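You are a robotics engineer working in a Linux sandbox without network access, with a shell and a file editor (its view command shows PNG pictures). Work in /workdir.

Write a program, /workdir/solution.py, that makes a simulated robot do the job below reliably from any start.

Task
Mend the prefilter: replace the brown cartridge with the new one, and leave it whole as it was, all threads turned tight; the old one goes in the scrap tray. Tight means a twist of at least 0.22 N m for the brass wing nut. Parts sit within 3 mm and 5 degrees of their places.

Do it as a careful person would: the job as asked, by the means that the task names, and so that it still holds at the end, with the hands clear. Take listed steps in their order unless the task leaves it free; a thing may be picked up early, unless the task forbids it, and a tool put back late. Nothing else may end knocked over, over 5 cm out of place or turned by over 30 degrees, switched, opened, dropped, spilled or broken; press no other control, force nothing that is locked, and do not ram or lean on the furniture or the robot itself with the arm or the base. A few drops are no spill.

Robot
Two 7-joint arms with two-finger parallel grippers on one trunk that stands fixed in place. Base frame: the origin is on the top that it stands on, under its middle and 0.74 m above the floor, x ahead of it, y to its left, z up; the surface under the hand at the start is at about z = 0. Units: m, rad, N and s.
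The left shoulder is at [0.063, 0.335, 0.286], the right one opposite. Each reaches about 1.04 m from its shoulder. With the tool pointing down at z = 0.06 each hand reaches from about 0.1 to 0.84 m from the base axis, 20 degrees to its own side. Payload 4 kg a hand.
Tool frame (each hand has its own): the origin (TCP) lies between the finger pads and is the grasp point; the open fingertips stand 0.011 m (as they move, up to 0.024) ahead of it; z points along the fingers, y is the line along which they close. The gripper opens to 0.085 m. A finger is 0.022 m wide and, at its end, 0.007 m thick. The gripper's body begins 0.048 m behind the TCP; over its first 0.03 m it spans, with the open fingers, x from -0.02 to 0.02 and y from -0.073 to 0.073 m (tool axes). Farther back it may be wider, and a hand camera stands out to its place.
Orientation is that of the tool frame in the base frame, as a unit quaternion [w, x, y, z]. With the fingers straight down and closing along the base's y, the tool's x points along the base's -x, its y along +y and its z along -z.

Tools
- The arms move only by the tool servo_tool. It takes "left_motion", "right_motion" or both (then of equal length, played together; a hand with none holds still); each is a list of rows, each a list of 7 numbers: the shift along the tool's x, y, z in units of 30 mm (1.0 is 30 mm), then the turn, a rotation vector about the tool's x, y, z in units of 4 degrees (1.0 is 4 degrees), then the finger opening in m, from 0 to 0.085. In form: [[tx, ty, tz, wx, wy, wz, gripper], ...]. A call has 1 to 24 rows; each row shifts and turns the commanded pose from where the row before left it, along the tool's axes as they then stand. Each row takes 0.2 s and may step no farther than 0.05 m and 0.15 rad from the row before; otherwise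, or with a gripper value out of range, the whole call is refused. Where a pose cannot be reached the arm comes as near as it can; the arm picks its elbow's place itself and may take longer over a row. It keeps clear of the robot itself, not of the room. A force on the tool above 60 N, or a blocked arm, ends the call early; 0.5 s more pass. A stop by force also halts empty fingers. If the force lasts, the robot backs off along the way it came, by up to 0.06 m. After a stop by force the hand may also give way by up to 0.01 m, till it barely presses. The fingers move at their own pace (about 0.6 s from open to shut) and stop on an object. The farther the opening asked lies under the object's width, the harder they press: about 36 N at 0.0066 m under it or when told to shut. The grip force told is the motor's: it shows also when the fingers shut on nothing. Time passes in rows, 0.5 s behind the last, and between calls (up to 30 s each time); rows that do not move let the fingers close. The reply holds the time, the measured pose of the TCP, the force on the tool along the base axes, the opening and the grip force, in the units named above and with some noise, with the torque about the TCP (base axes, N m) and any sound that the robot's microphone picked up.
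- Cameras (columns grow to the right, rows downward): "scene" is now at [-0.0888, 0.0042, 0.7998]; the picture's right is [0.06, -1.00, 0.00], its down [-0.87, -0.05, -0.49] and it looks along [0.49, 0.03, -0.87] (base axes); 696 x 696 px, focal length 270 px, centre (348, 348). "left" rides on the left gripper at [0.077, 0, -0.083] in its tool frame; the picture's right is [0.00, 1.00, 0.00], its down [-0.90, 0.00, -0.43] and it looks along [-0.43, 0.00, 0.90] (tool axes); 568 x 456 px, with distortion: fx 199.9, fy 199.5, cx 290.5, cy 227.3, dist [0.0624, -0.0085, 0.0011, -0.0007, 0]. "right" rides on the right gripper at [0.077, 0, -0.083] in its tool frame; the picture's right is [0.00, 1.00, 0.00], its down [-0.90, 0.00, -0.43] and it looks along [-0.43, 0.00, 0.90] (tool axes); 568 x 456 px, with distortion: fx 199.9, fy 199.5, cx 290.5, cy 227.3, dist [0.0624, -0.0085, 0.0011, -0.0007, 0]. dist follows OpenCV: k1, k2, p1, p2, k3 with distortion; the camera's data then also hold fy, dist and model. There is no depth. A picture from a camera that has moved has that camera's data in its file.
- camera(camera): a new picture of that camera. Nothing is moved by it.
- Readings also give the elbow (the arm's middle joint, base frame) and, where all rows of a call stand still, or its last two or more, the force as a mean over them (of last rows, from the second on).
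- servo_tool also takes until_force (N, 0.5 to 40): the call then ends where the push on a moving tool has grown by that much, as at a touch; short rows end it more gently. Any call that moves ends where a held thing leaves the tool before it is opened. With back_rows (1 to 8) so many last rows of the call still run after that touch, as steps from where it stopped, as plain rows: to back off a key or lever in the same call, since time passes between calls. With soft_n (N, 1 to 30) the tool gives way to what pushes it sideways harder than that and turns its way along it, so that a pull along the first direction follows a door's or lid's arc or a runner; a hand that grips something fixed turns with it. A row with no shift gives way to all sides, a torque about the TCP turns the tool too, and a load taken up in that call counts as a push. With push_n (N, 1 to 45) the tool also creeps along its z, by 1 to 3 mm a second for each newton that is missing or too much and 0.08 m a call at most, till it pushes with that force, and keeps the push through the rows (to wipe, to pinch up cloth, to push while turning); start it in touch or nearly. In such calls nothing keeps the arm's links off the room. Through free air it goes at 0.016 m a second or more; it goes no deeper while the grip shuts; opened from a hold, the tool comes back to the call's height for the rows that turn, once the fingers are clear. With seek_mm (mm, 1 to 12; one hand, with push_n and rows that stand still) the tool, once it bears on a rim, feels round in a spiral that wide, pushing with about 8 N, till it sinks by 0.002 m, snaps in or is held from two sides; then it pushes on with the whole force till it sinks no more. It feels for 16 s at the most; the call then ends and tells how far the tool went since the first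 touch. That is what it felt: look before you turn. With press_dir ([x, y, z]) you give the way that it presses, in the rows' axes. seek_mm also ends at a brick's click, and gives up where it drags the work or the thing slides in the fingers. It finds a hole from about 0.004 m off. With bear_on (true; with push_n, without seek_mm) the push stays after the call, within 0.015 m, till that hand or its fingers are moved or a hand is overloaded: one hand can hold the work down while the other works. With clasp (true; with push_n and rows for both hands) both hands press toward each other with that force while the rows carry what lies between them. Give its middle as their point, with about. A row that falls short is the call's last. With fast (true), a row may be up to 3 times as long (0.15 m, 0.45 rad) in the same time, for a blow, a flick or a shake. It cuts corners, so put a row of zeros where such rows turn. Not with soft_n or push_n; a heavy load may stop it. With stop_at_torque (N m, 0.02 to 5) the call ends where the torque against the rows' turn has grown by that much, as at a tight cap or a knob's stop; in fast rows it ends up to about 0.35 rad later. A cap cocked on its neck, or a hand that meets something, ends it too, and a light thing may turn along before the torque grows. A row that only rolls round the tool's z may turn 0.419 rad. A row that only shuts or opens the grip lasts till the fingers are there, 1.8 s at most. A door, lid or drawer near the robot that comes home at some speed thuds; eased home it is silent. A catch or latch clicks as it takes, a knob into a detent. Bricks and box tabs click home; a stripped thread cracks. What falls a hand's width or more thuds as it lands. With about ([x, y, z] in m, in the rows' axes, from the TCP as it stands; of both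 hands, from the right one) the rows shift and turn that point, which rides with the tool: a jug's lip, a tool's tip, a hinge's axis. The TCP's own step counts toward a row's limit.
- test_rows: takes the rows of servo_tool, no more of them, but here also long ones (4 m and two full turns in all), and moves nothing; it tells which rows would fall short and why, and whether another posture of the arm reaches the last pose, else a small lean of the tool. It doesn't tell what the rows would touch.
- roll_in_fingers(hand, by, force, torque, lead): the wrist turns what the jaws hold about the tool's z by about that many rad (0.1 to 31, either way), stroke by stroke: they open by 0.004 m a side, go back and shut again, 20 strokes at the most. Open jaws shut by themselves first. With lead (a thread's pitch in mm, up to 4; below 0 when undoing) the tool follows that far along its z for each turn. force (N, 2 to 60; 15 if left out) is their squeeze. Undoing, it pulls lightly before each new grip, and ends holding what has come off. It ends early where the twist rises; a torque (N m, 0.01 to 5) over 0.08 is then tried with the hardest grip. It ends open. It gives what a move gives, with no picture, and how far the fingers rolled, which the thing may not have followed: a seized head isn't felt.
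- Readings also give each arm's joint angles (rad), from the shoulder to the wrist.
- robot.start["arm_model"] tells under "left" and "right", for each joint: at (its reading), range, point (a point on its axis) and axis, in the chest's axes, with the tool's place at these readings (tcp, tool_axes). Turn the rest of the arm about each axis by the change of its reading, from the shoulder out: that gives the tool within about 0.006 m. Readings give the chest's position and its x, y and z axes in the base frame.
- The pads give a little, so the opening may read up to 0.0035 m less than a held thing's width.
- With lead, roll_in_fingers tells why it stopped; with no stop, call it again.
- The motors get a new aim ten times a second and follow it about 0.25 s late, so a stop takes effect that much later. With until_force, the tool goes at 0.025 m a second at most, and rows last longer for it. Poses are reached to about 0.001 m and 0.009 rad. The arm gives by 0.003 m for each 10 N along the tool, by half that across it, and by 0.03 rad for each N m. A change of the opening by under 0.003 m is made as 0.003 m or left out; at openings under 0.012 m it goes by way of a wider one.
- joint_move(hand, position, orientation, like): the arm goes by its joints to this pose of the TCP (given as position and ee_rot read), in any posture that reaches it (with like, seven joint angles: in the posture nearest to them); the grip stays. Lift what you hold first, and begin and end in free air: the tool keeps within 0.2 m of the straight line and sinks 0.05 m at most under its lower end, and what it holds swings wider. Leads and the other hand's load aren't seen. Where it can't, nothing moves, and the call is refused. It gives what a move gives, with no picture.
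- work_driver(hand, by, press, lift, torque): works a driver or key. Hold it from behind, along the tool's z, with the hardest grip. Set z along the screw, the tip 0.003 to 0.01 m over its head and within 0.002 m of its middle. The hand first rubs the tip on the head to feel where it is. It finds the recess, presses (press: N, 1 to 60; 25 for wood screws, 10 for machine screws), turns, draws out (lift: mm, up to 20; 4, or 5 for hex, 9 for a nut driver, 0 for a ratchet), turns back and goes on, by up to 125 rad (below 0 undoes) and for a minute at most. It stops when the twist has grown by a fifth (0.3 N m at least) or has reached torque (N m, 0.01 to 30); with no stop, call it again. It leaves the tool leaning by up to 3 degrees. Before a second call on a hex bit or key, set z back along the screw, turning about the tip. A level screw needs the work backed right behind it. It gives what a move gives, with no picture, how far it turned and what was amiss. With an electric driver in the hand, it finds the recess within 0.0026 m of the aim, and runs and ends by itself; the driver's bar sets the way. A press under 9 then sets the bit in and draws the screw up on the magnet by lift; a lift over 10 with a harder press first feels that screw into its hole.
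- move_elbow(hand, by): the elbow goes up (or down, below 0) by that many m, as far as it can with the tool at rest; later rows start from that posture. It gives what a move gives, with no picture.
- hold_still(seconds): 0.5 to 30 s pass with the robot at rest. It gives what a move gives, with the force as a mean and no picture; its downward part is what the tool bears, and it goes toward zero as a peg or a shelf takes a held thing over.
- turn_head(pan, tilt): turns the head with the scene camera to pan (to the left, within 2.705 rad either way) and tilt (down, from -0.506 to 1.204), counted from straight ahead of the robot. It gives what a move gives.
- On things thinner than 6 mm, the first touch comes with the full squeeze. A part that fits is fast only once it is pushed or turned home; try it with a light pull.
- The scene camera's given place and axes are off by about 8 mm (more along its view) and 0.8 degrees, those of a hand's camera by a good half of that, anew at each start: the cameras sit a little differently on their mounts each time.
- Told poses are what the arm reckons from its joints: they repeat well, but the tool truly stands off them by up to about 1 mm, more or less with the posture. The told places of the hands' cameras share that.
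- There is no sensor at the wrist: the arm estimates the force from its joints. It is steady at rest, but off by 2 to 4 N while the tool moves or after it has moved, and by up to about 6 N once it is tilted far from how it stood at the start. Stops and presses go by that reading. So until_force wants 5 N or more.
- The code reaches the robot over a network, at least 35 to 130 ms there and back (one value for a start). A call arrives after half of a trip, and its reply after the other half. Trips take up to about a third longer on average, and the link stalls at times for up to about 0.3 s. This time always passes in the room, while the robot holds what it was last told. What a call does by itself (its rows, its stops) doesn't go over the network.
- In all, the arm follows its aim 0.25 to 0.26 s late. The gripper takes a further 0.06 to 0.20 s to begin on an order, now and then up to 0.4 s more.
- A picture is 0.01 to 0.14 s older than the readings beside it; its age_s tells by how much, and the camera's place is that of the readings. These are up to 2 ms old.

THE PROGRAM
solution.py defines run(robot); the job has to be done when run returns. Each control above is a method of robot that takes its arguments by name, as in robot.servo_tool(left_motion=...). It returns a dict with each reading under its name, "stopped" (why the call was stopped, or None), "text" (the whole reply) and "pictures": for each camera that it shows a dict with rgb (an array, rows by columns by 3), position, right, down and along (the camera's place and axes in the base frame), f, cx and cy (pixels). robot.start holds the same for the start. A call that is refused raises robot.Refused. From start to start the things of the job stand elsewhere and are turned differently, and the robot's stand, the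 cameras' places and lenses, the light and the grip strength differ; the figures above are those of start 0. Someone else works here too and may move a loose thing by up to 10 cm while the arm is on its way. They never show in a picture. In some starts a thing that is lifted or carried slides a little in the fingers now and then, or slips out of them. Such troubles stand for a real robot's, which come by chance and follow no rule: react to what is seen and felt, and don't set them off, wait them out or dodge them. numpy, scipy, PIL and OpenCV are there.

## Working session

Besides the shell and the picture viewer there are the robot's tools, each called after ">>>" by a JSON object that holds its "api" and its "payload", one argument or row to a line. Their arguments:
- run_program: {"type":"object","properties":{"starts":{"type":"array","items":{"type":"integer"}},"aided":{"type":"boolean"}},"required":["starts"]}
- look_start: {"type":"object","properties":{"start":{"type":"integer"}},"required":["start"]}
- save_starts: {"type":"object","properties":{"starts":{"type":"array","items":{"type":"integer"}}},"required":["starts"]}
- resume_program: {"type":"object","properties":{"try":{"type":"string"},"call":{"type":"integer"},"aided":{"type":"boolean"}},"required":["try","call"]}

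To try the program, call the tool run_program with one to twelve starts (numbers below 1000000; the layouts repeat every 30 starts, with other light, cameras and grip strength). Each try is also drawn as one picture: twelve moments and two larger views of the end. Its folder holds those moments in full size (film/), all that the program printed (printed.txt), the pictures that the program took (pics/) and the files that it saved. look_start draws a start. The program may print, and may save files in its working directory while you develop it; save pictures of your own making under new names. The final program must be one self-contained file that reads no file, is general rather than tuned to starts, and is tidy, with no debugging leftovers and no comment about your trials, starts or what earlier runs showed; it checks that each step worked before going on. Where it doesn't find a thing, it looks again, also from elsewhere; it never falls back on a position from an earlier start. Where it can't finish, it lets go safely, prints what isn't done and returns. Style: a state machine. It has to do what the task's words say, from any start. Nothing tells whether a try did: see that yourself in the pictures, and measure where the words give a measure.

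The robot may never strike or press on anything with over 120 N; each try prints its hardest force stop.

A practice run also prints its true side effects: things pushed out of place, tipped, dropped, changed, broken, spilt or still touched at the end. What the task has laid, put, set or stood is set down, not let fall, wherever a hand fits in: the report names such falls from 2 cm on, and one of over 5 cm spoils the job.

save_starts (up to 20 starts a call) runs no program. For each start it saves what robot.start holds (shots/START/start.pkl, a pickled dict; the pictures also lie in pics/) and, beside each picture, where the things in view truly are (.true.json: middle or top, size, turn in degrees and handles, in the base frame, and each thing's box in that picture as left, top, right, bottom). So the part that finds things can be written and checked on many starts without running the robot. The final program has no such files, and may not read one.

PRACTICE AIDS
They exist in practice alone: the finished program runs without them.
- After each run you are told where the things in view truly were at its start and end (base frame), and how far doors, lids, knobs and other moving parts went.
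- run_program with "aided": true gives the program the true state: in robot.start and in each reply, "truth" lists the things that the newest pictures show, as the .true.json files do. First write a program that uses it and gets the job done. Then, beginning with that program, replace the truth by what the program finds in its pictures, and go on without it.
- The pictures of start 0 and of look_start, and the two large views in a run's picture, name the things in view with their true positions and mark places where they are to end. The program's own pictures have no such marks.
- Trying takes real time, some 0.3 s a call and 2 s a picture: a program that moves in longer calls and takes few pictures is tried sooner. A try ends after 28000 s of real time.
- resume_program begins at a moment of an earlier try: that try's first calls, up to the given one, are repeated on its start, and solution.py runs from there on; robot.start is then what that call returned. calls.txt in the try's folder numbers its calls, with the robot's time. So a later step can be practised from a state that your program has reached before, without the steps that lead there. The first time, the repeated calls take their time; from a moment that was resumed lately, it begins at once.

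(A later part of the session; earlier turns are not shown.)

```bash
        while not bears and self.half_turns < self.thread + 6:
            arm.play(arm.rows_grip(0.07) + arm.rows_to(at(self.axis, z)) + arm.rows_round(PI))
            rest = tool_yaw(arm.axes) - PI
            bears = arm.play(arm.rows_grip(0.0) + arm.rows_round(-PI, -HALF_PITCH, 0.2), stop_at_torque=0.7)
            self.check_width(arm, NUT.width)
            self.half_turns += 1
        twist = self.draw_tight(arm) if bears else 0.0
        arm.fingers(0.07)
        arm.rise(ROD_TOP + 0.05)
        arm.move(arm.place, tool_axes(rest))
        if bears and twist < TIGHT / 2:
            self.half_turns -= 1
            raise Trouble("the nut is not tight yet")
        if not bears or self.half_turns < self.thread - 2:
            self.steps[:1] = [*TAKE_APART, (NEW, TABLE), *BUILD_UP]
            raise Trouble("the nut did not run down as far as it came up")
        print(f"The nut took a twist of {twist:.2f} N m.")
        self.doubt(OLD)
        return self.tick_off

    def take_stock(self):
        """After a slip: see whether the part fell on the rod, and map the table anew."""
        part = self.part
        self.hold = None
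        self.views = []
        for arm in self.arms:
            arm.fingers(OPEN)
        self.hints.pop(part, None)
        view = self.peer(self.axis, SAFE_HEIGHT, 0.0)
        face = Pattern(part.seat + part.face, part.rim, 0, ((part.colour, True, band(1.3 * part.bore, part.rim)),))
        if search([view], face, self.axis, 0.004, 0.0005)[0][0] > 0.6:
            self.on_rod.add(part)
            if self.goal == ROD and part is not NUT:
                self.steps.insert(0, (part, TABLE))
        return self.decide

    def back_off(self):
        """After a step that failed: get clear, and put down whatever is held."""
        for arm in self.arms:
            arm.adopt_pose()
            if not arm.load:
                arm.fingers(min(OPEN, float(arm.read("opening")) + 0.03))
            arm.rise(self.part.carry if arm.load else SAFE_HEIGHT)
        return self.park if self.hold else self.decide

    def withdraw(self):
        for arm in self.arms:
            arm.go_home()

    def give_up(self):
        """Set down what is held, clear the hands and tell what is left undone."""
        for move in (self.park, self.let_go, self.withdraw):
            try:
                if self.hold or move == self.withdraw:
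                    move()
            except (Trouble, self.robot.Refused) as trouble:
                print(f"{move.__name__}: {trouble}")
        for part, goal in dict.fromkeys(self.steps):
            if goal != TABLE:
                print(f"Not done: the {part.name} is not yet safely {goal}.")

    # -------- seeing

    def look(self, camera):
        picture = self.robot.camera(camera=camera)["pictures"][camera]
        view = View(camera, picture, self.corrections[camera], self.wood[camera])
        if self.wood[camera] is None:
            self.wood[camera] = view.wood
        self.views = [*self.views[-24:], view]
        return view

    def overview(self, wide):
        """Pictures from the head and both hands; if wide, from more places over the table."""
        for arm in reversed(self.arms):
            arm.go_home()
            arm.fingers(OPEN)
        self.robot.turn_head(pan=-0.1, tilt=1.1)
        views = [self.look(camera) for camera in self.corrections]
        stations = [(self.right, xy) for xy in ((0.45, -0.35), (0.42, -0.05), (0.22, -0.1), (0.2, -0.6))]
        for arm, xy in stations + [(self.left, (0.42, 0.12)), (self.left, (0.2, 0.15))] if wide else []:
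            for yaw in (-PI / 2, PI / 2):
                if arm.posture(at(xy, 0.4), tool_axes(yaw)) is not None:
                    self.engage(arm, OPEN).go(at(xy, 0.4), tool_axes(yaw))
                    views.append(self.look(arm.name))
        return views

    def calibrate(self, xy):
        """Sight the rod's tip from all round: that fixes the rod and the right camera's mount."""
        arm, views, marks = self.right, [], []
        azimuth = math.atan2(*(xy - arm.shoulder[:2])[::-1])
        stations = ((0.0, -1.1), (1.0, -0.7), (0.0, -2.0), (1.0, -2.9), (0.0, 1.9), (1.0, 1.0))
        for number, (aside, turn) in enumerate(stations):
            yaw = azimuth + turn
            place = at(xy + (1 - aside) * CAMERA_OFFSET * heading(yaw), SAFE_HEIGHT)
            if arm.posture(place, tool_axes(yaw)) is None:
                continue
            arm.go(place, tool_axes(yaw))
            for low in (False, True):
                if low and marks:
                    arm.lower(ROD_TOP + 0.05)
                elif low or number % 2 == 0 and marks:
                    continue
                view = self.look(arm.name)
                mark = find_bore(view, NUT, at(xy, NUT_HOME + NUT.face), 0.015 if marks else 0.04, "gold")
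                if mark is not None:
                    views.append(view)
                    marks.append(mark)
                    xy = np.mean(marks, 0)[:2]
            if number == 2 and not marks:
                return False
        if len(marks) < 5:
            return False
        correction, axis, misfit = fit_mount(views, marks)
        if misfit > 0.8:
            return False
        self.corrections[arm.name], self.axis = correction, axis
        return True

    def peer(self, xy, z, aside):
        """A picture from a hand at about height z whose camera is that far aside of xy."""
        options = []
        for arm, cost in ((self.right, 0.0), (self.left, 0.05)):
            obstacles = self.obstacles(idle=arm)
            for yaw in circle(24):
                for height in np.arange(z, SAFE_HEIGHT + 0.001, 0.04):
                    place = at(xy + (CAMERA_OFFSET - aside) * heading(yaw), height)
                    merit = arm.merit(obstacles, place, tool_axes(yaw), OPEN)
                    risk = 1.0 if merit < 0.01 and height < SAFE_HEIGHT - 0.04 else 0.0
                    options.append((merit - cost - risk - 0.15 * (height - z), arm, place, tool_axes(yaw)))
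        merit, arm, place, axes = max(options, key=lambda option: option[0])
        if merit == -math.inf:
            raise Trouble("no hand can look at that place")
        self.engage(arm, OPEN).go(place, axes)
        return self.look(arm.name)

    def guesses(self, part):
        if part in self.hints:
            yield self.hints.pop(part)
        for wide in (False, True):
            views = self.views if self.thread is None and not wide else self.overview(wide) + (
                [] if wide else [self.peer(self.axis, SAFE_HEIGHT, CAMERA_OFFSET)])
            self.clutter = carve(self.views)
            fits = [fit for _, pattern in part.looks
                    for fit in search(views, pattern, WORKSPACE, 0.6, 0.004, count=6, turns=8)]
            tried = []
            for score, xy, _ in sorted(fits, key=lambda fit: -fit[0]):
                if score > 0.03 and len(tried) < 4 and self.plausible(xy) and all(apart(xy, t) > 0.06 for t in tried):
                    tried.append(xy)
                    yield xy

    def plausible(self, xy):
        """Whether a loose part could rest there within a hand's reach."""
        along, across = abs((xy - self.axis) @ attitude(self.pipes, 0.0)[:2, :2])
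        on_filter = max(along, across) < 0.04 or along < 0.125 and across < 0.014
        reach = min(apart(xy, arm.shoulder) for arm in self.arms)
        return not on_filter and 0.06 < reach < 0.68 and apart(xy, (0, 0)) > 0.06

    def examine(self, part, xy):
        """The pose of the part if it rests near xy, from pairs of pictures taken over it."""
        for _ in range(4):
            views = [self.peer(xy, SAFE_HEIGHT, aside) for aside in (0.0, CAMERA_OFFSET)]
            fits = [(*fit, tilt) for tilt, pattern in part.looks
                    for fit in search(views, pattern, xy, 0.14, 0.002, count=3) if self.plausible(fit[1])]
            score, found, yaw, tilt = max(fits, key=lambda fit: fit[0], default=(0, xy, 0, 0))
            if score < 0.15:
                return None
            steady, xy = apart(found, xy) < 0.04, found
            if steady:
                break
        if part is OLD:
            self.locate_tray(views)
        pose = Pose(xy, yaw, tilt, TRAY_FLOOR if self.in_tray(xy, 0.0) else 0.0)
        if part is NUT:
            return self.examine_nut(pose)
        if tilt == LYING:
            view = self.peer(xy, 0.16, 0.0)
            _, xy, yaw = search([view], dict(part.looks)[LYING], xy, 0.015, 0.001, turns=90)[0]
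        return replace(pose, xy=xy, yaw=yaw)

    def examine_nut(self, pose):
        """From close by. A bore that faces up is higher when the nut stands on its wings."""
        above = self.peer(pose.xy, 0.08, 0.0)
        near = at(pose.xy, pose.floor + (NUT.face + NUT.height) / 2)
        first = find_bore(above, NUT, near, 0.015)
        if first is None:
            score, xy, yaw = search([above], NUT_LYING, pose.xy, 0.015, 0.0005, turns=60)[0]
            return replace(pose, xy=xy, yaw=yaw, tilt=LYING) if score > 0.3 else None
        aslant = self.peer(first[:2], 0.08, CAMERA_OFFSET)
        second = find_bore(aslant, NUT, first, 0.012)
        if second is None:
            return None
        spread = above.slope(first) - aslant.slope(second)
        higher = (second - first)[:2] @ spread / (spread @ spread)
        xy = first[:2] + higher * above.slope(first)
        wings = replace(NUT_WINGS, z=near[2] + higher)
        yaw = search([above], wings, xy, 0.001, 0.0005, turns=90)[0][2]
        return replace(pose, xy=xy, yaw=yaw, tilt=INVERTED if higher > 0 else STANDING)

    def centre_over(self, arm, part, pose):
        """Bring the hand over the bore of a standing part, looking till the part stays put."""
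        for _ in range(4):
            bore = find_bore(self.look(arm.name), part, at(pose.xy, pose.floor + part.face), 0.015)
            if bore is None:
                return None
            steady, pose = apart(bore, pose.xy) < 0.0012, replace(pose, xy=bore[:2])
            arm.move(at(bore, arm.place[2]), within=0.0007)
            if steady:
                return pose
        return None

    def locate_tray(self, views):
        score, xy, yaw = search(views, TRAY, self.tray.xy, 0.15, 0.004)[0]
        if score < 0.3:
            raise Trouble("the tray is not to be seen")
        self.tray = Pose(xy, yaw)

    def in_tray(self, xy, margin):
        return bool(np.all(abs((xy - self.tray.xy) @ attitude(self.tray.yaw, 0.0)[:2, :2]) < TRAY_INSIDE - margin))

    def doubt(self, part):
        """Have the part looked at again before it is counted on."""
        if part in self.poses:
            self.hints[part] = self.poses.pop(part).xy

    # -------- planning

    def obstacles(self, leave_out=(), idle=None):
        """All that a hand must miss, as a tree of points, without the given columns."""
        columns = [(self.axis, DOME.radius, NUT_HOME), (np.array([-0.02, 0.0]), 0.055, 0.6)]
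        columns += [(self.axis + along * heading(self.pipes), 0.012, 0.046) for along in np.arange(-0.12, 0.125, 0.02)]
        columns += [(self.axis + 0.045 * heading(self.pipes + PI / 4 + turn), 0.014, 0.03) for turn in circle(4)]
        columns += [(arm.shoulder, 0.05, 0.35) for arm in self.arms]
        columns += [item for part, pose in self.poses.items() for item in pose.footprint(part)]
        points = np.concatenate([self.clutter, *(column(*item) for item in columns)])
        for xy, radius, _ in leave_out:
            points = points[apart(points, xy) > radius + 0.01]
        return cKDTree(points)

    def readings(self, part, pose):
        """A lying cartridge has two ends alike, so either may become the top."""
        if pose.tilt == LYING and part in (OLD, NEW):
            return [pose, replace(pose, yaw=pose.yaw + PI)]
        return [pose]

    def grips(self, part, pose):
        if pose.tilt != LYING:
            return upright_grips(part, pose)
        return lifting_grips(part, pose) + ([] if self.goal == SCRAP else [righting_grip(part, pose)])

    def next_grip(self, part, pose):
        grip = righting_grip(part, pose) if pose.tilt == LYING else upright_grips(part, pose)[0]
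        return grip.place, grip.axes

    def choose_grip(self, grips, pose, obstacles):
        """The best arm and grip. The right hand has the calibrated camera; the tray is the left's."""
        part, options = self.part, []
        for arm in self.arms:
            if self.goal == SCRAP:
                bonus = 0.0 if 0.27 < apart(self.tray.xy, arm.shoulder) < 0.6 else -0.1
                bonus += 0.005 * (arm is self.left)
            else:
                bonus = -0.04 * (arm is self.left)
            options += [(arm.merit(obstacles, grip.place, grip.axes, grip.opening, part.carry) - grip.cost + bonus,
                         arm, grip) for grip in grips]
        merit, arm, grip = max(options, key=lambda option: option[0])
        if merit == -math.inf:
            raise Trouble(f"the {part.name} is out of reach")
        return arm, grip

    def put_merit(self, obstacles, hold, pose):
        return hold.arm.merit(obstacles, *hold.tool_pose(self.part, pose), hold.grip.opening, self.part.carry)

    def tray_spots(self, hold):
        """Poses of the old cartridge in the tray that the holding arm can reach."""
        tilt = hold.grip.result
        yaws = self.tray.yaw + (PI / 2 + circle(2) if tilt == LYING else circle(24))
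        nothing = cKDTree(np.full((1, 3), 9.0))
        poses = [Pose(self.tray.xy, yaw, tilt, TRAY_FLOOR) for yaw in yaws]
        return [pose for pose in poses if self.put_merit(nothing, hold, pose) > -math.inf]

    def fit_to_mount(self, hold):
        return hold.grip.straight and hold.arm is self.right

    # -------- handling

    def engage(self, arm, opening):
        """Give the table to one arm."""
        for other in self.arms:
            if other is not arm:
                other.go_home()
        if arm.opening != opening:
            arm.rise(SAFE_HEIGHT)
            arm.fingers(opening)
        return arm

    def check_width(self, arm, width):
        if abs(arm.read("opening") - width) > 0.004:
            raise Trouble(f"the fingers closed to {arm.read('opening'):.3f} m, not on the {self.part.name}")

    def take(self, arm, grip, pose):
        """Check the grip, note how the part sits in it, and lift."""
        part = self.part
        self.check_width(arm, grip.width)
        frame = attitude(pose.yaw, pose.tilt)
        self.hold = Hold(arm, grip, frame.T @ (grip.place - pose.middle(part)), frame.T @ grip.axes)
        arm.load = grip.width
        self.on_rod.discard(part)
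        for xy, radius, _ in pose.footprint(part):
            self.clutter = self.clutter[apart(self.clutter, xy) > radius + 0.01]
        arm.rise(part.carry)

    def release(self, opening):
        arm, self.hold = self.hold.arm, None
        arm.fingers(opening)
        return arm

    def set_down(self, pose):
        """Lower the held part till it rests, let go, and look whether it stays there."""
        part, hold = self.part, self.hold
        place, axes = hold.tool_pose(part, pose)
        try:
            hold.arm.go(place + 0.02 * UP, axes, part.carry)
            if not hold.arm.feel_down(place[2] - 0.025, 7) or hold.arm.place[2] > place[2] + 0.012:
                raise Trouble(f"the {part.name} did not come to rest")
        except Trouble:
            self.clutter = np.concatenate([self.clutter, column(pose.xy, 0.01, 0.02)])
            raise
        arm = self.release(OPEN if pose.tilt == INVERTED else hold.grip.opening)
        self.hints[part] = pose.xy
        if pose.tilt == INVERTED:
            self.topple(arm, pose)
        arm.rise(place[2] + HOVER)
        if hold.grip.straight and part is not NUT or hold.grip.straight:
            bore = find_bore(self.look(arm.name), part, at(pose.xy, pose.floor + part.face), 0.012)
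            if bore is not None:
                self.poses[part] = replace(pose, xy=bore[:2])
        return self.decide

    def topple(self, arm, pose):
        """Tip a nut that stands on its wings onto its side, with one open finger."""
        arm.play(arm.rows_to(arm.place + at(0.05 * heading(pose.yaw), 0.0), pace=0.004), until_force=10)

    def let_go(self):
        self.hold.arm.feel_down(0.02, 7)
        self.release(OPEN).rise(SAFE_HEIGHT)

    def straddle_nut(self, z, flats):
        """Bring the open right hand round the nut's hub, at the clockwise end of a half turn."""
        arm, face = self.right, NUT_HOME + NUT.face + 0.004
        view = self.peer(self.axis, ROD_TOP + 0.05, 0.0)
        score, _, yaw = search([view], replace(NUT_WINGS, z=face), self.axis, 0.003, 0.0005, turns=90)[0]
        if score < 0.4:
            self.on_rod.discard(NUT)
            raise Trouble("the nut is not on the rod")
        place = at(self.axis, z)
        for turn in circle(2):
            axes = tool_axes(yaw + PI / 2 - flats + turn)
            angles = arm.posture(place, axes)
            if angles is not None and angles[6] < 0.42:
                self.engage(arm, 0.07).go(place, axes)
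                arm.move(place, within=0.0007)
                return
        raise Trouble("the nut is out of reach")

    def draw_tight(self, arm):
        """Turn on in small steps; return the twist, as the drop of the reading on letting go."""
        for _ in range(12):
            arm.play(arm.rows_round(-0.05))
            if arm.read("wrist_torque")[2] > TIGHT:
                break
        loaded = arm.read("wrist_torque")[2]
        arm.fingers(0.07)
        return loaded - arm.read("wrist_torque")[2]


def tool_yaw(axes):
    return math.atan2(-axes[0, 1], axes[1, 1])


def run(robot):
    Job(robot).run()
E
cat > dev/shim.py <<'E'


# ======== development shim (not part of the final program)
import pickle, os, time, traceback
_T={'wing nut':'brass wing nut','dome':'clear filter dome','brown cartridge':'brown cartridge','new cartridge':'cartridge'}
class _Robot:
    def __init__(s,r):
        s.r=r; s.start=r.start; s.Refused=r.Refused; s.log=[]; s.last=r.start; s.state=''; s.truth={}; s.job=None; s.drop=None; s.out=open('trace.txt','w')
    def say(s,*a): print(f"{s.last['time_s']:6.1f}",*a,file=s.out,flush=True)
    def camera(s,camera):
        r=s.r.camera(camera=camera)
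        for t in r.get('truth') or []: s.truth[t['name']]=t
        p=dict(r['pictures'][camera]); p['png']=cv2.imencode('.png',p.pop('rgb'))[1]
        s.log.append(dict(tag=s.state,cam=camera,pic=p,truth=r.get('truth'),t=s.last['time_s'],part=s.job.part.name if s.job.steps else '',fix=s.job.corrections[camera],wood=s.job.wood[camera],caller=[f.name for f in traceback.extract_stack()[-6:-2]]))
        return r
    def after(s,r):
        s.last=r
        extra=[l for l in r['text'].split('\n') if not l.startswith(('left_','right_','left j','right j','chest','head','time'))]
        if extra: s.say('   NOTE',' | '.join(extra)[:230])
        return r
    def joint_move(s,**k):
        j=s.job
        if j.hold and DROPS and s.plan is not None:
            s.carries+=1
            if s.carries in s.plan:
                rng=np.random.default_rng(s.seed+s.carries); arm=j.hold.arm
                p0=arm.read('position'); f=rng.uniform(0.25,0.9); d=(np.array(k['position'])-p0)*f; d[2]=0
                n=int(np.linalg.norm(d)/0.025)+1; R=Rotation.from_quat(np.roll(arm.read('ee_rot'),-1)).as_matrix()
                w=rng.normal(size=3)*[1.0,1.0,0]*(0.9 if j.part is NUT else 0.3)
                rows=[[*(R.T@d/n/0.03),0,0,0,0.0]]*n+[[*(R.T@d/n/0.03*0.3),*w,0.0]]*2+[[*(R.T@d/n/0.03*0.3),*w,0.085]]*2
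                r=s.r.servo_tool(**{arm.name+'_motion':[[float(x) for x in q] for q in rows]}); r=dict(s.r.hold_still(seconds=1.5))
                r['stopped']='the held thing left the tool'; s.say('   DEV DROP',j.part.name); return s.after(r)
        r=s.after(s.r.joint_move(**k))
        q=np.array(r[k['hand']+'_joint angles']); e=abs(q-k['like']).max()
        if e>0.5: s.say('   posture differs',q,np.round(k['like'],2))
        return r
    def servo_tool(s,**k): return s.after(s.r.servo_tool(**k))
    def turn_head(s,**k): return s.after(s.r.turn_head(**k))
    def hold_still(s,**k): return s.after(s.r.hold_still(**k))
def _pose_text(p): return None if p is None else f"{np.round(p.xy,4)} yaw {math.degrees(p.yaw):.0f} tilt {math.degrees(p.tilt):.0f}"
def _truth_text(r,part):
    t=r.truth.get(_T[part.name]); return t and f"{t['centre']} yaw {t['yaw']} tilt {t['tilt']}"
def run(robot):
    r=_Robot(robot); job=r.job=Job(r)
    r.seed=int(abs(robot.start['left_position'][0])*1e4+abs(robot.start['right_position'][1])*1e6); r.carries=0
    r.plan=DROPS(np.random.default_rng(r.seed)) if DROPS else None
    def wrap_state(name):
        f=getattr(job,name)
        def g():
            r.state=name; r.say(name,job.part.name if job.steps else ''); t=time.process_time()
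            try: return f()
            except Exception as e: r.say('   TROUBLE',repr(e),np.round(job.right.read('position'),3),np.round(job.left.read('position'),3)); raise
            finally:
                if time.process_time()-t>8: r.say('   cpu',round(time.process_time()-t,1))
        g.__name__=name; setattr(job,name,g)
    for n in 'survey find unscrew take_off pick park scrap mount tighten take_stock back_off withdraw'.split(): wrap_state(n)
    def spy(name,show):
        f=getattr(job,name)
        def g(*a,**k):
            o=f(*a,**k); r.say('  ',name,show(o,*a)); return o
        setattr(job,name,g)
    spy('examine',lambda o,part,xy:f"at {np.round(xy,3)} -> {_pose_text(o)} | true {_truth_text(r,part)}")
    spy('centre_over',lambda o,arm,part,pose:f"{_pose_text(o)} | true {_truth_text(r,part)}")
    spy('calibrate',lambda o,xy:f"{o} {job.axis} {np.round(job.corrections['right']*1e3,1)} | true {_truth_text(r,NUT)}")
    spy('choose_grip',lambda o,*a:f"{o[0].name} {np.round(o[1].place,3)} z {np.round(o[1].axes[:,2],2)} w {o[1].width} result {o[1].result:.1f} merit {o[0].merit(a[-1],o[1].place,o[1].axes,o[1].opening):.3f}")
    spy('set_down',lambda o,pose:f"{_pose_text(pose)} seen {_pose_text(job.poses.get(job.part))} | true {_truth_text(r,job.part)}")
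    spy('check_width',lambda o,arm,w:f"{arm.read('opening')} z {arm.read('position')[2]:.4f} Tz {arm.read('wrist_torque')[2]}")
    spy('release',lambda o,*a:f"at {np.round(o.read('position'),4)}")
    try: job.run()
    except Exception: print(traceback.format_exc()[-1200:])
    finally: pickle.dump(r.log,open('log.pkl','wb')); r.say('end')
E
cat > dev/build.sh <<'E'
#!/bin/bash
# usage: build.sh '<DROPS expr>'
cd /workdir; cat dev/main.py dev/shim.py > solution.py; echo "DROPS=${1:-None}" >> solution.py; python -c "import ast;ast.parse(open('/workdir/solution.py').read())"
E
chmod +x dev/build.sh; dev/build.sh
python - <<'E'
import sys,pickle; sys.path.insert(0,'/workdir/dev')
from main import *
class R: start=pickle.load(open('/workdir/shots/0/start.pkl','rb'))
J=pickle.load(open('/workdir/dev/J.pkl','rb')); A={n:Arm(R,n,(0,0,0)) for n in('left','right')}
np.set_printoptions(precision=2,suppress=True)
for h,q,p,o in J[1:200:25]+[j for j in J if j[0]=='left'][1:40:8]:
    print(h,np.array(q),A[h].posture(np.array(p),Rotation.from_quat([*o[1:],o[0]]).as_matrix()))
print(tool_axes(0),tool_axes(0,0.5))
for a in A.values(): print(a.posture(np.array((0.30,-0.47,0.45) if a.name=='right' else (0.28,0.27,0.45)),tool_axes(PI)))
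E
```

```text
right [ 0.22 -0.03  0.13  1.43  0.    1.74  2.75] [ 0.1  -0.02  0.    1.43 -0.    1.74  2.75]
right [ 0.22  0.47  0.02  1.16 -0.01  1.51  0.68] [ 0.22  0.47  0.    1.16 -0.    1.51  0.68]
right [ 0.85  0.46  0.03  1.34 -0.01  1.34 -1.58] [ 0.83  0.47  0.    1.34  0.    1.34 -1.59]
right [-0.81  0.74 -1.34  2.02  0.83  1.09  1.22] [ 0.06  0.32  0.    2.05 -0.    0.77  2.09]
right [ 0.28 -0.21 -0.34  2.22 -0.08  1.12  1.06] [ 0.72 -0.2   0.    2.23 -0.    1.11  0.92]
right [ 0.47 -0.03 -0.23  2.42  0.    0.77  0.81] [ 0.71 -0.03  0.    2.43  0.01  0.77  0.79]
left [ 0.97  0.63  0.02  1.44 -0.01  1.07  2.01] [ 0.96  0.63  0.    1.44 -0.    1.06  2.  ]
left [ 0.33 -0.01  0.14  1.42  0.    1.74  2.65] [ 0.2  -0.01  0.    1.41 -0.    1.74  2.64]
left [ 1.09 -0.09  0.99  1.45  0.08  1.74  3.06] None
left [ 1.48  0.7   0.34  1.34 -0.24  1.15  1.23] [ 1.29  0.69  0.    1.33 -0.    1.12  1.04]
left [ 0.48  0.23  0.02  2.16 -0.    0.75  2.01] [0.47 0.24 0.   2.16 0.01 0.75 1.99]
left [ 0.31 -0.01  0.11  1.42  0.01  1.74  2.64] [ 0.2  -0.01  0.    1.41  0.    1.74  2.64]
left [ 0.3  -0.01  0.1   1.41  0.    1.74  2.65] [ 0.2  -0.01  0.    1.41  0.    1.74  2.65]
[[-1. -0.  0.]
 [-0.  1.  0.]
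 [-0.  0. -1.]] [[-0.88 -0.    0.48]
 [-0.    1.    0.  ]
 [-0.48  0.   -0.88]]
[ 0.27 -0.19  0.    1.57 -0.    1.76 -0.27]
[-0.53 -0.08  0.    1.47  0.    1.74  0.53]
```

```bash
cd /workdir; ls; ls dev runs; cat dev/build.sh; cat dev/shim.py
```

```text
dev
pics
runs
shots
solution.py
start0
dev:
J.pkl
a1.py
a2.py
a3.py
base.py
build.sh
c1.py
c2.py
c3.py
data.py
e1.py
e10.py
e11.py
e2.py
e3.py
e4.py
e5.py
e6.py
e7.py
e8.py
e9.py
lib.py
m1.png
m2.png
main.py
mont.py
p.py
shim.py
t1.py
v.py

runs:
003_start0
004_start0
005_start0
006_start0
007_start0
008_start0
009_start0
010_start0
011_start0
012_start2
012_start6
013_start1
013_start2
013_start4
014_start4
015_start3
015_start4
015_start5
015_start6
015_start7
015_start8
016_start10
016_start11
016_start12
016_start13
016_start14
016_start15
016_start16
016_start17
016_start18
016_start19
016_start20
016_start9
#!/bin/bash
# usage: build.sh '<DROPS expr>'
cd /workdir; cat dev/main.py dev/shim.py > solution.py; echo "DROPS=${1:-None}" >> solution.py; python -c "import ast;ast.parse(open('/workdir/solution.py').read())"


# ======== development shim (not part of the final program)
import pickle, os, time, traceback
_T={'wing nut':'brass wing nut','dome':'clear filter dome','brown cartridge':'brown cartridge','new cartridge':'cartridge'}
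class _Robot:
    def __init__(s,r):
        s.r=r; s.start=r.start; s.Refused=r.Refused; s.log=[]; s.last=r.start; s.state=''; s.truth={}; s.job=None; s.drop=None; s.out=open('trace.txt','w')
    def say(s,*a): print(f"{s.last['time_s']:6.1f}",*a,file=s.out,flush=True)
    def camera(s,camera):
        r=s.r.camera(camera=camera)
        for t in r.get('truth') or []: s.truth[t['name']]=t
        p=dict(r['pictures'][camera]); p['png']=cv2.imencode('.png',p.pop('rgb'))[1]
        s.log.append(dict(tag=s.state,cam=camera,pic=p,truth=r.get('truth'),t=s.last['time_s'],part=s.job.part.name if s.job.steps else '',fix=s.job.corrections[camera],wood=s.job.wood[camera],caller=[f.name for f in traceback.extract_stack()[-6:-2]]))
        return r
    def after(s,r):
        s.last=r
        extra=[l for l in r['text'].split('\n') if not l.startswith(('left_','right_','left j','right j','chest','head','time'))]
        if extra: s.say('   NOTE',' | '.join(extra)[:230])
        return r
    def joint_move(s,**k):
        j=s.job
        if j.hold and DROPS and s.plan is not None:
            s.carries+=1
            if s.carries in s.plan:
                rng=np.random.default_rng(s.seed+s.carries); arm=j.hold.arm
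                p0=arm.read('position'); f=rng.uniform(0.25,0.9); d=(np.array(k['position'])-p0)*f; d[2]=0
                n=int(np.linalg.norm(d)/0.025)+1; R=Rotation.from_quat(np.roll(arm.read('ee_rot'),-1)).as_matrix()
                w=rng.normal(size=3)*[1.0,1.0,0]*(0.9 if j.part is NUT else 0.3)
                rows=[[*(R.T@d/n/0.03),0,0,0,0.0]]*n+[[*(R.T@d/n/0.03*0.3),*w,0.0]]*2+[[*(R.T@d/n/0.03*0.3),*w,0.085]]*2
                r=s.r.servo_tool(**{arm.name+'_motion':[[float(x) for x in q] for q in rows]}); r=dict(s.r.hold_still(seconds=1.5))
                r['stopped']='the held thing left the tool'; s.say('   DEV DROP',j.part.name); return s.after(r)
        r=s.after(s.r.joint_move(**k))
        q=np.array(r[k['hand']+'_joint angles']); e=abs(q-k['like']).max()
        if e>0.5: s.say('   posture differs',q,np.round(k['like'],2))
        return r
    def servo_tool(s,**k): return s.after(s.r.servo_tool(**k))
    def turn_head(s,**k): return s.after(s.r.turn_head(**k))
    def hold_still(s,**k): return s.after(s.r.hold_still(**k))
def _pose_text(p): return None if p is None else f"{np.round(p.xy,4)} yaw {math.degrees(p.yaw):.0f} tilt {math.degrees(p.tilt):.0f}"
def _truth_text(r,part):
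    t=r.truth.get(_T[part.name]); return t and f"{t['centre']} yaw {t['yaw']} tilt {t['tilt']}"
def run(robot):
    r=_Robot(robot); job=r.job=Job(r)
    r.seed=int(abs(robot.start['left_position'][0])*1e4+abs(robot.start['right_position'][1])*1e6); r.carries=0
    r.plan=DROPS(np.random.default_rng(r.seed)) if DROPS else None
    def wrap_state(name):
        f=getattr(job,name)
        def g():
            r.state=name; r.say(name,job.part.name if job.steps else ''); t=time.process_time()
            try: return f()
            except Exception as e: r.say('   TROUBLE',repr(e),np.round(job.right.read('position'),3),np.round(job.left.read('position'),3)); raise
            finally:
                if time.process_time()-t>8: r.say('   cpu',round(time.process_time()-t,1))
        g.__name__=name; setattr(job,name,g)
    for n in 'survey find unscrew take_off pick park scrap mount tighten take_stock back_off withdraw'.split(): wrap_state(n)
    def spy(name,show):
        f=getattr(job,name)
        def g(*a,**k):
            o=f(*a,**k); r.say('  ',name,show(o,*a)); return o
        setattr(job,name,g)
    spy('examine',lambda o,part,xy:f"at {np.round(xy,3)} -> {_pose_text(o)} | true {_truth_text(r,part)}")
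    spy('centre_over',lambda o,arm,part,pose:f"{_pose_text(o)} | true {_truth_text(r,part)}")
    spy('calibrate',lambda o,xy:f"{o} {job.axis} {np.round(job.corrections['right']*1e3,1)} | true {_truth_text(r,NUT)}")
    spy('choose_grip',lambda o,*a:f"{o[0].name} {np.round(o[1].place,3)} z {np.round(o[1].axes[:,2],2)} w {o[1].width} result {o[1].result:.1f} merit {o[0].merit(a[-1],o[1].place,o[1].axes,o[1].opening):.3f}")
    spy('set_down',lambda o,pose:f"{_pose_text(pose)} seen {_pose_text(job.poses.get(job.part))} | true {_truth_text(r,job.part)}")
    spy('check_width',lambda o,arm,w:f"{arm.read('opening')} z {arm.read('position')[2]:.4f} Tz {arm.read('wrist_torque')[2]}")
    spy('release',lambda o,*a:f"at {np.round(o.read('position'),4)}")
    try: job.run()
    except Exception: print(traceback.format_exc()[-1200:])
    finally: pickle.dump(r.log,open('log.pkl','wb')); r.say('end')
```

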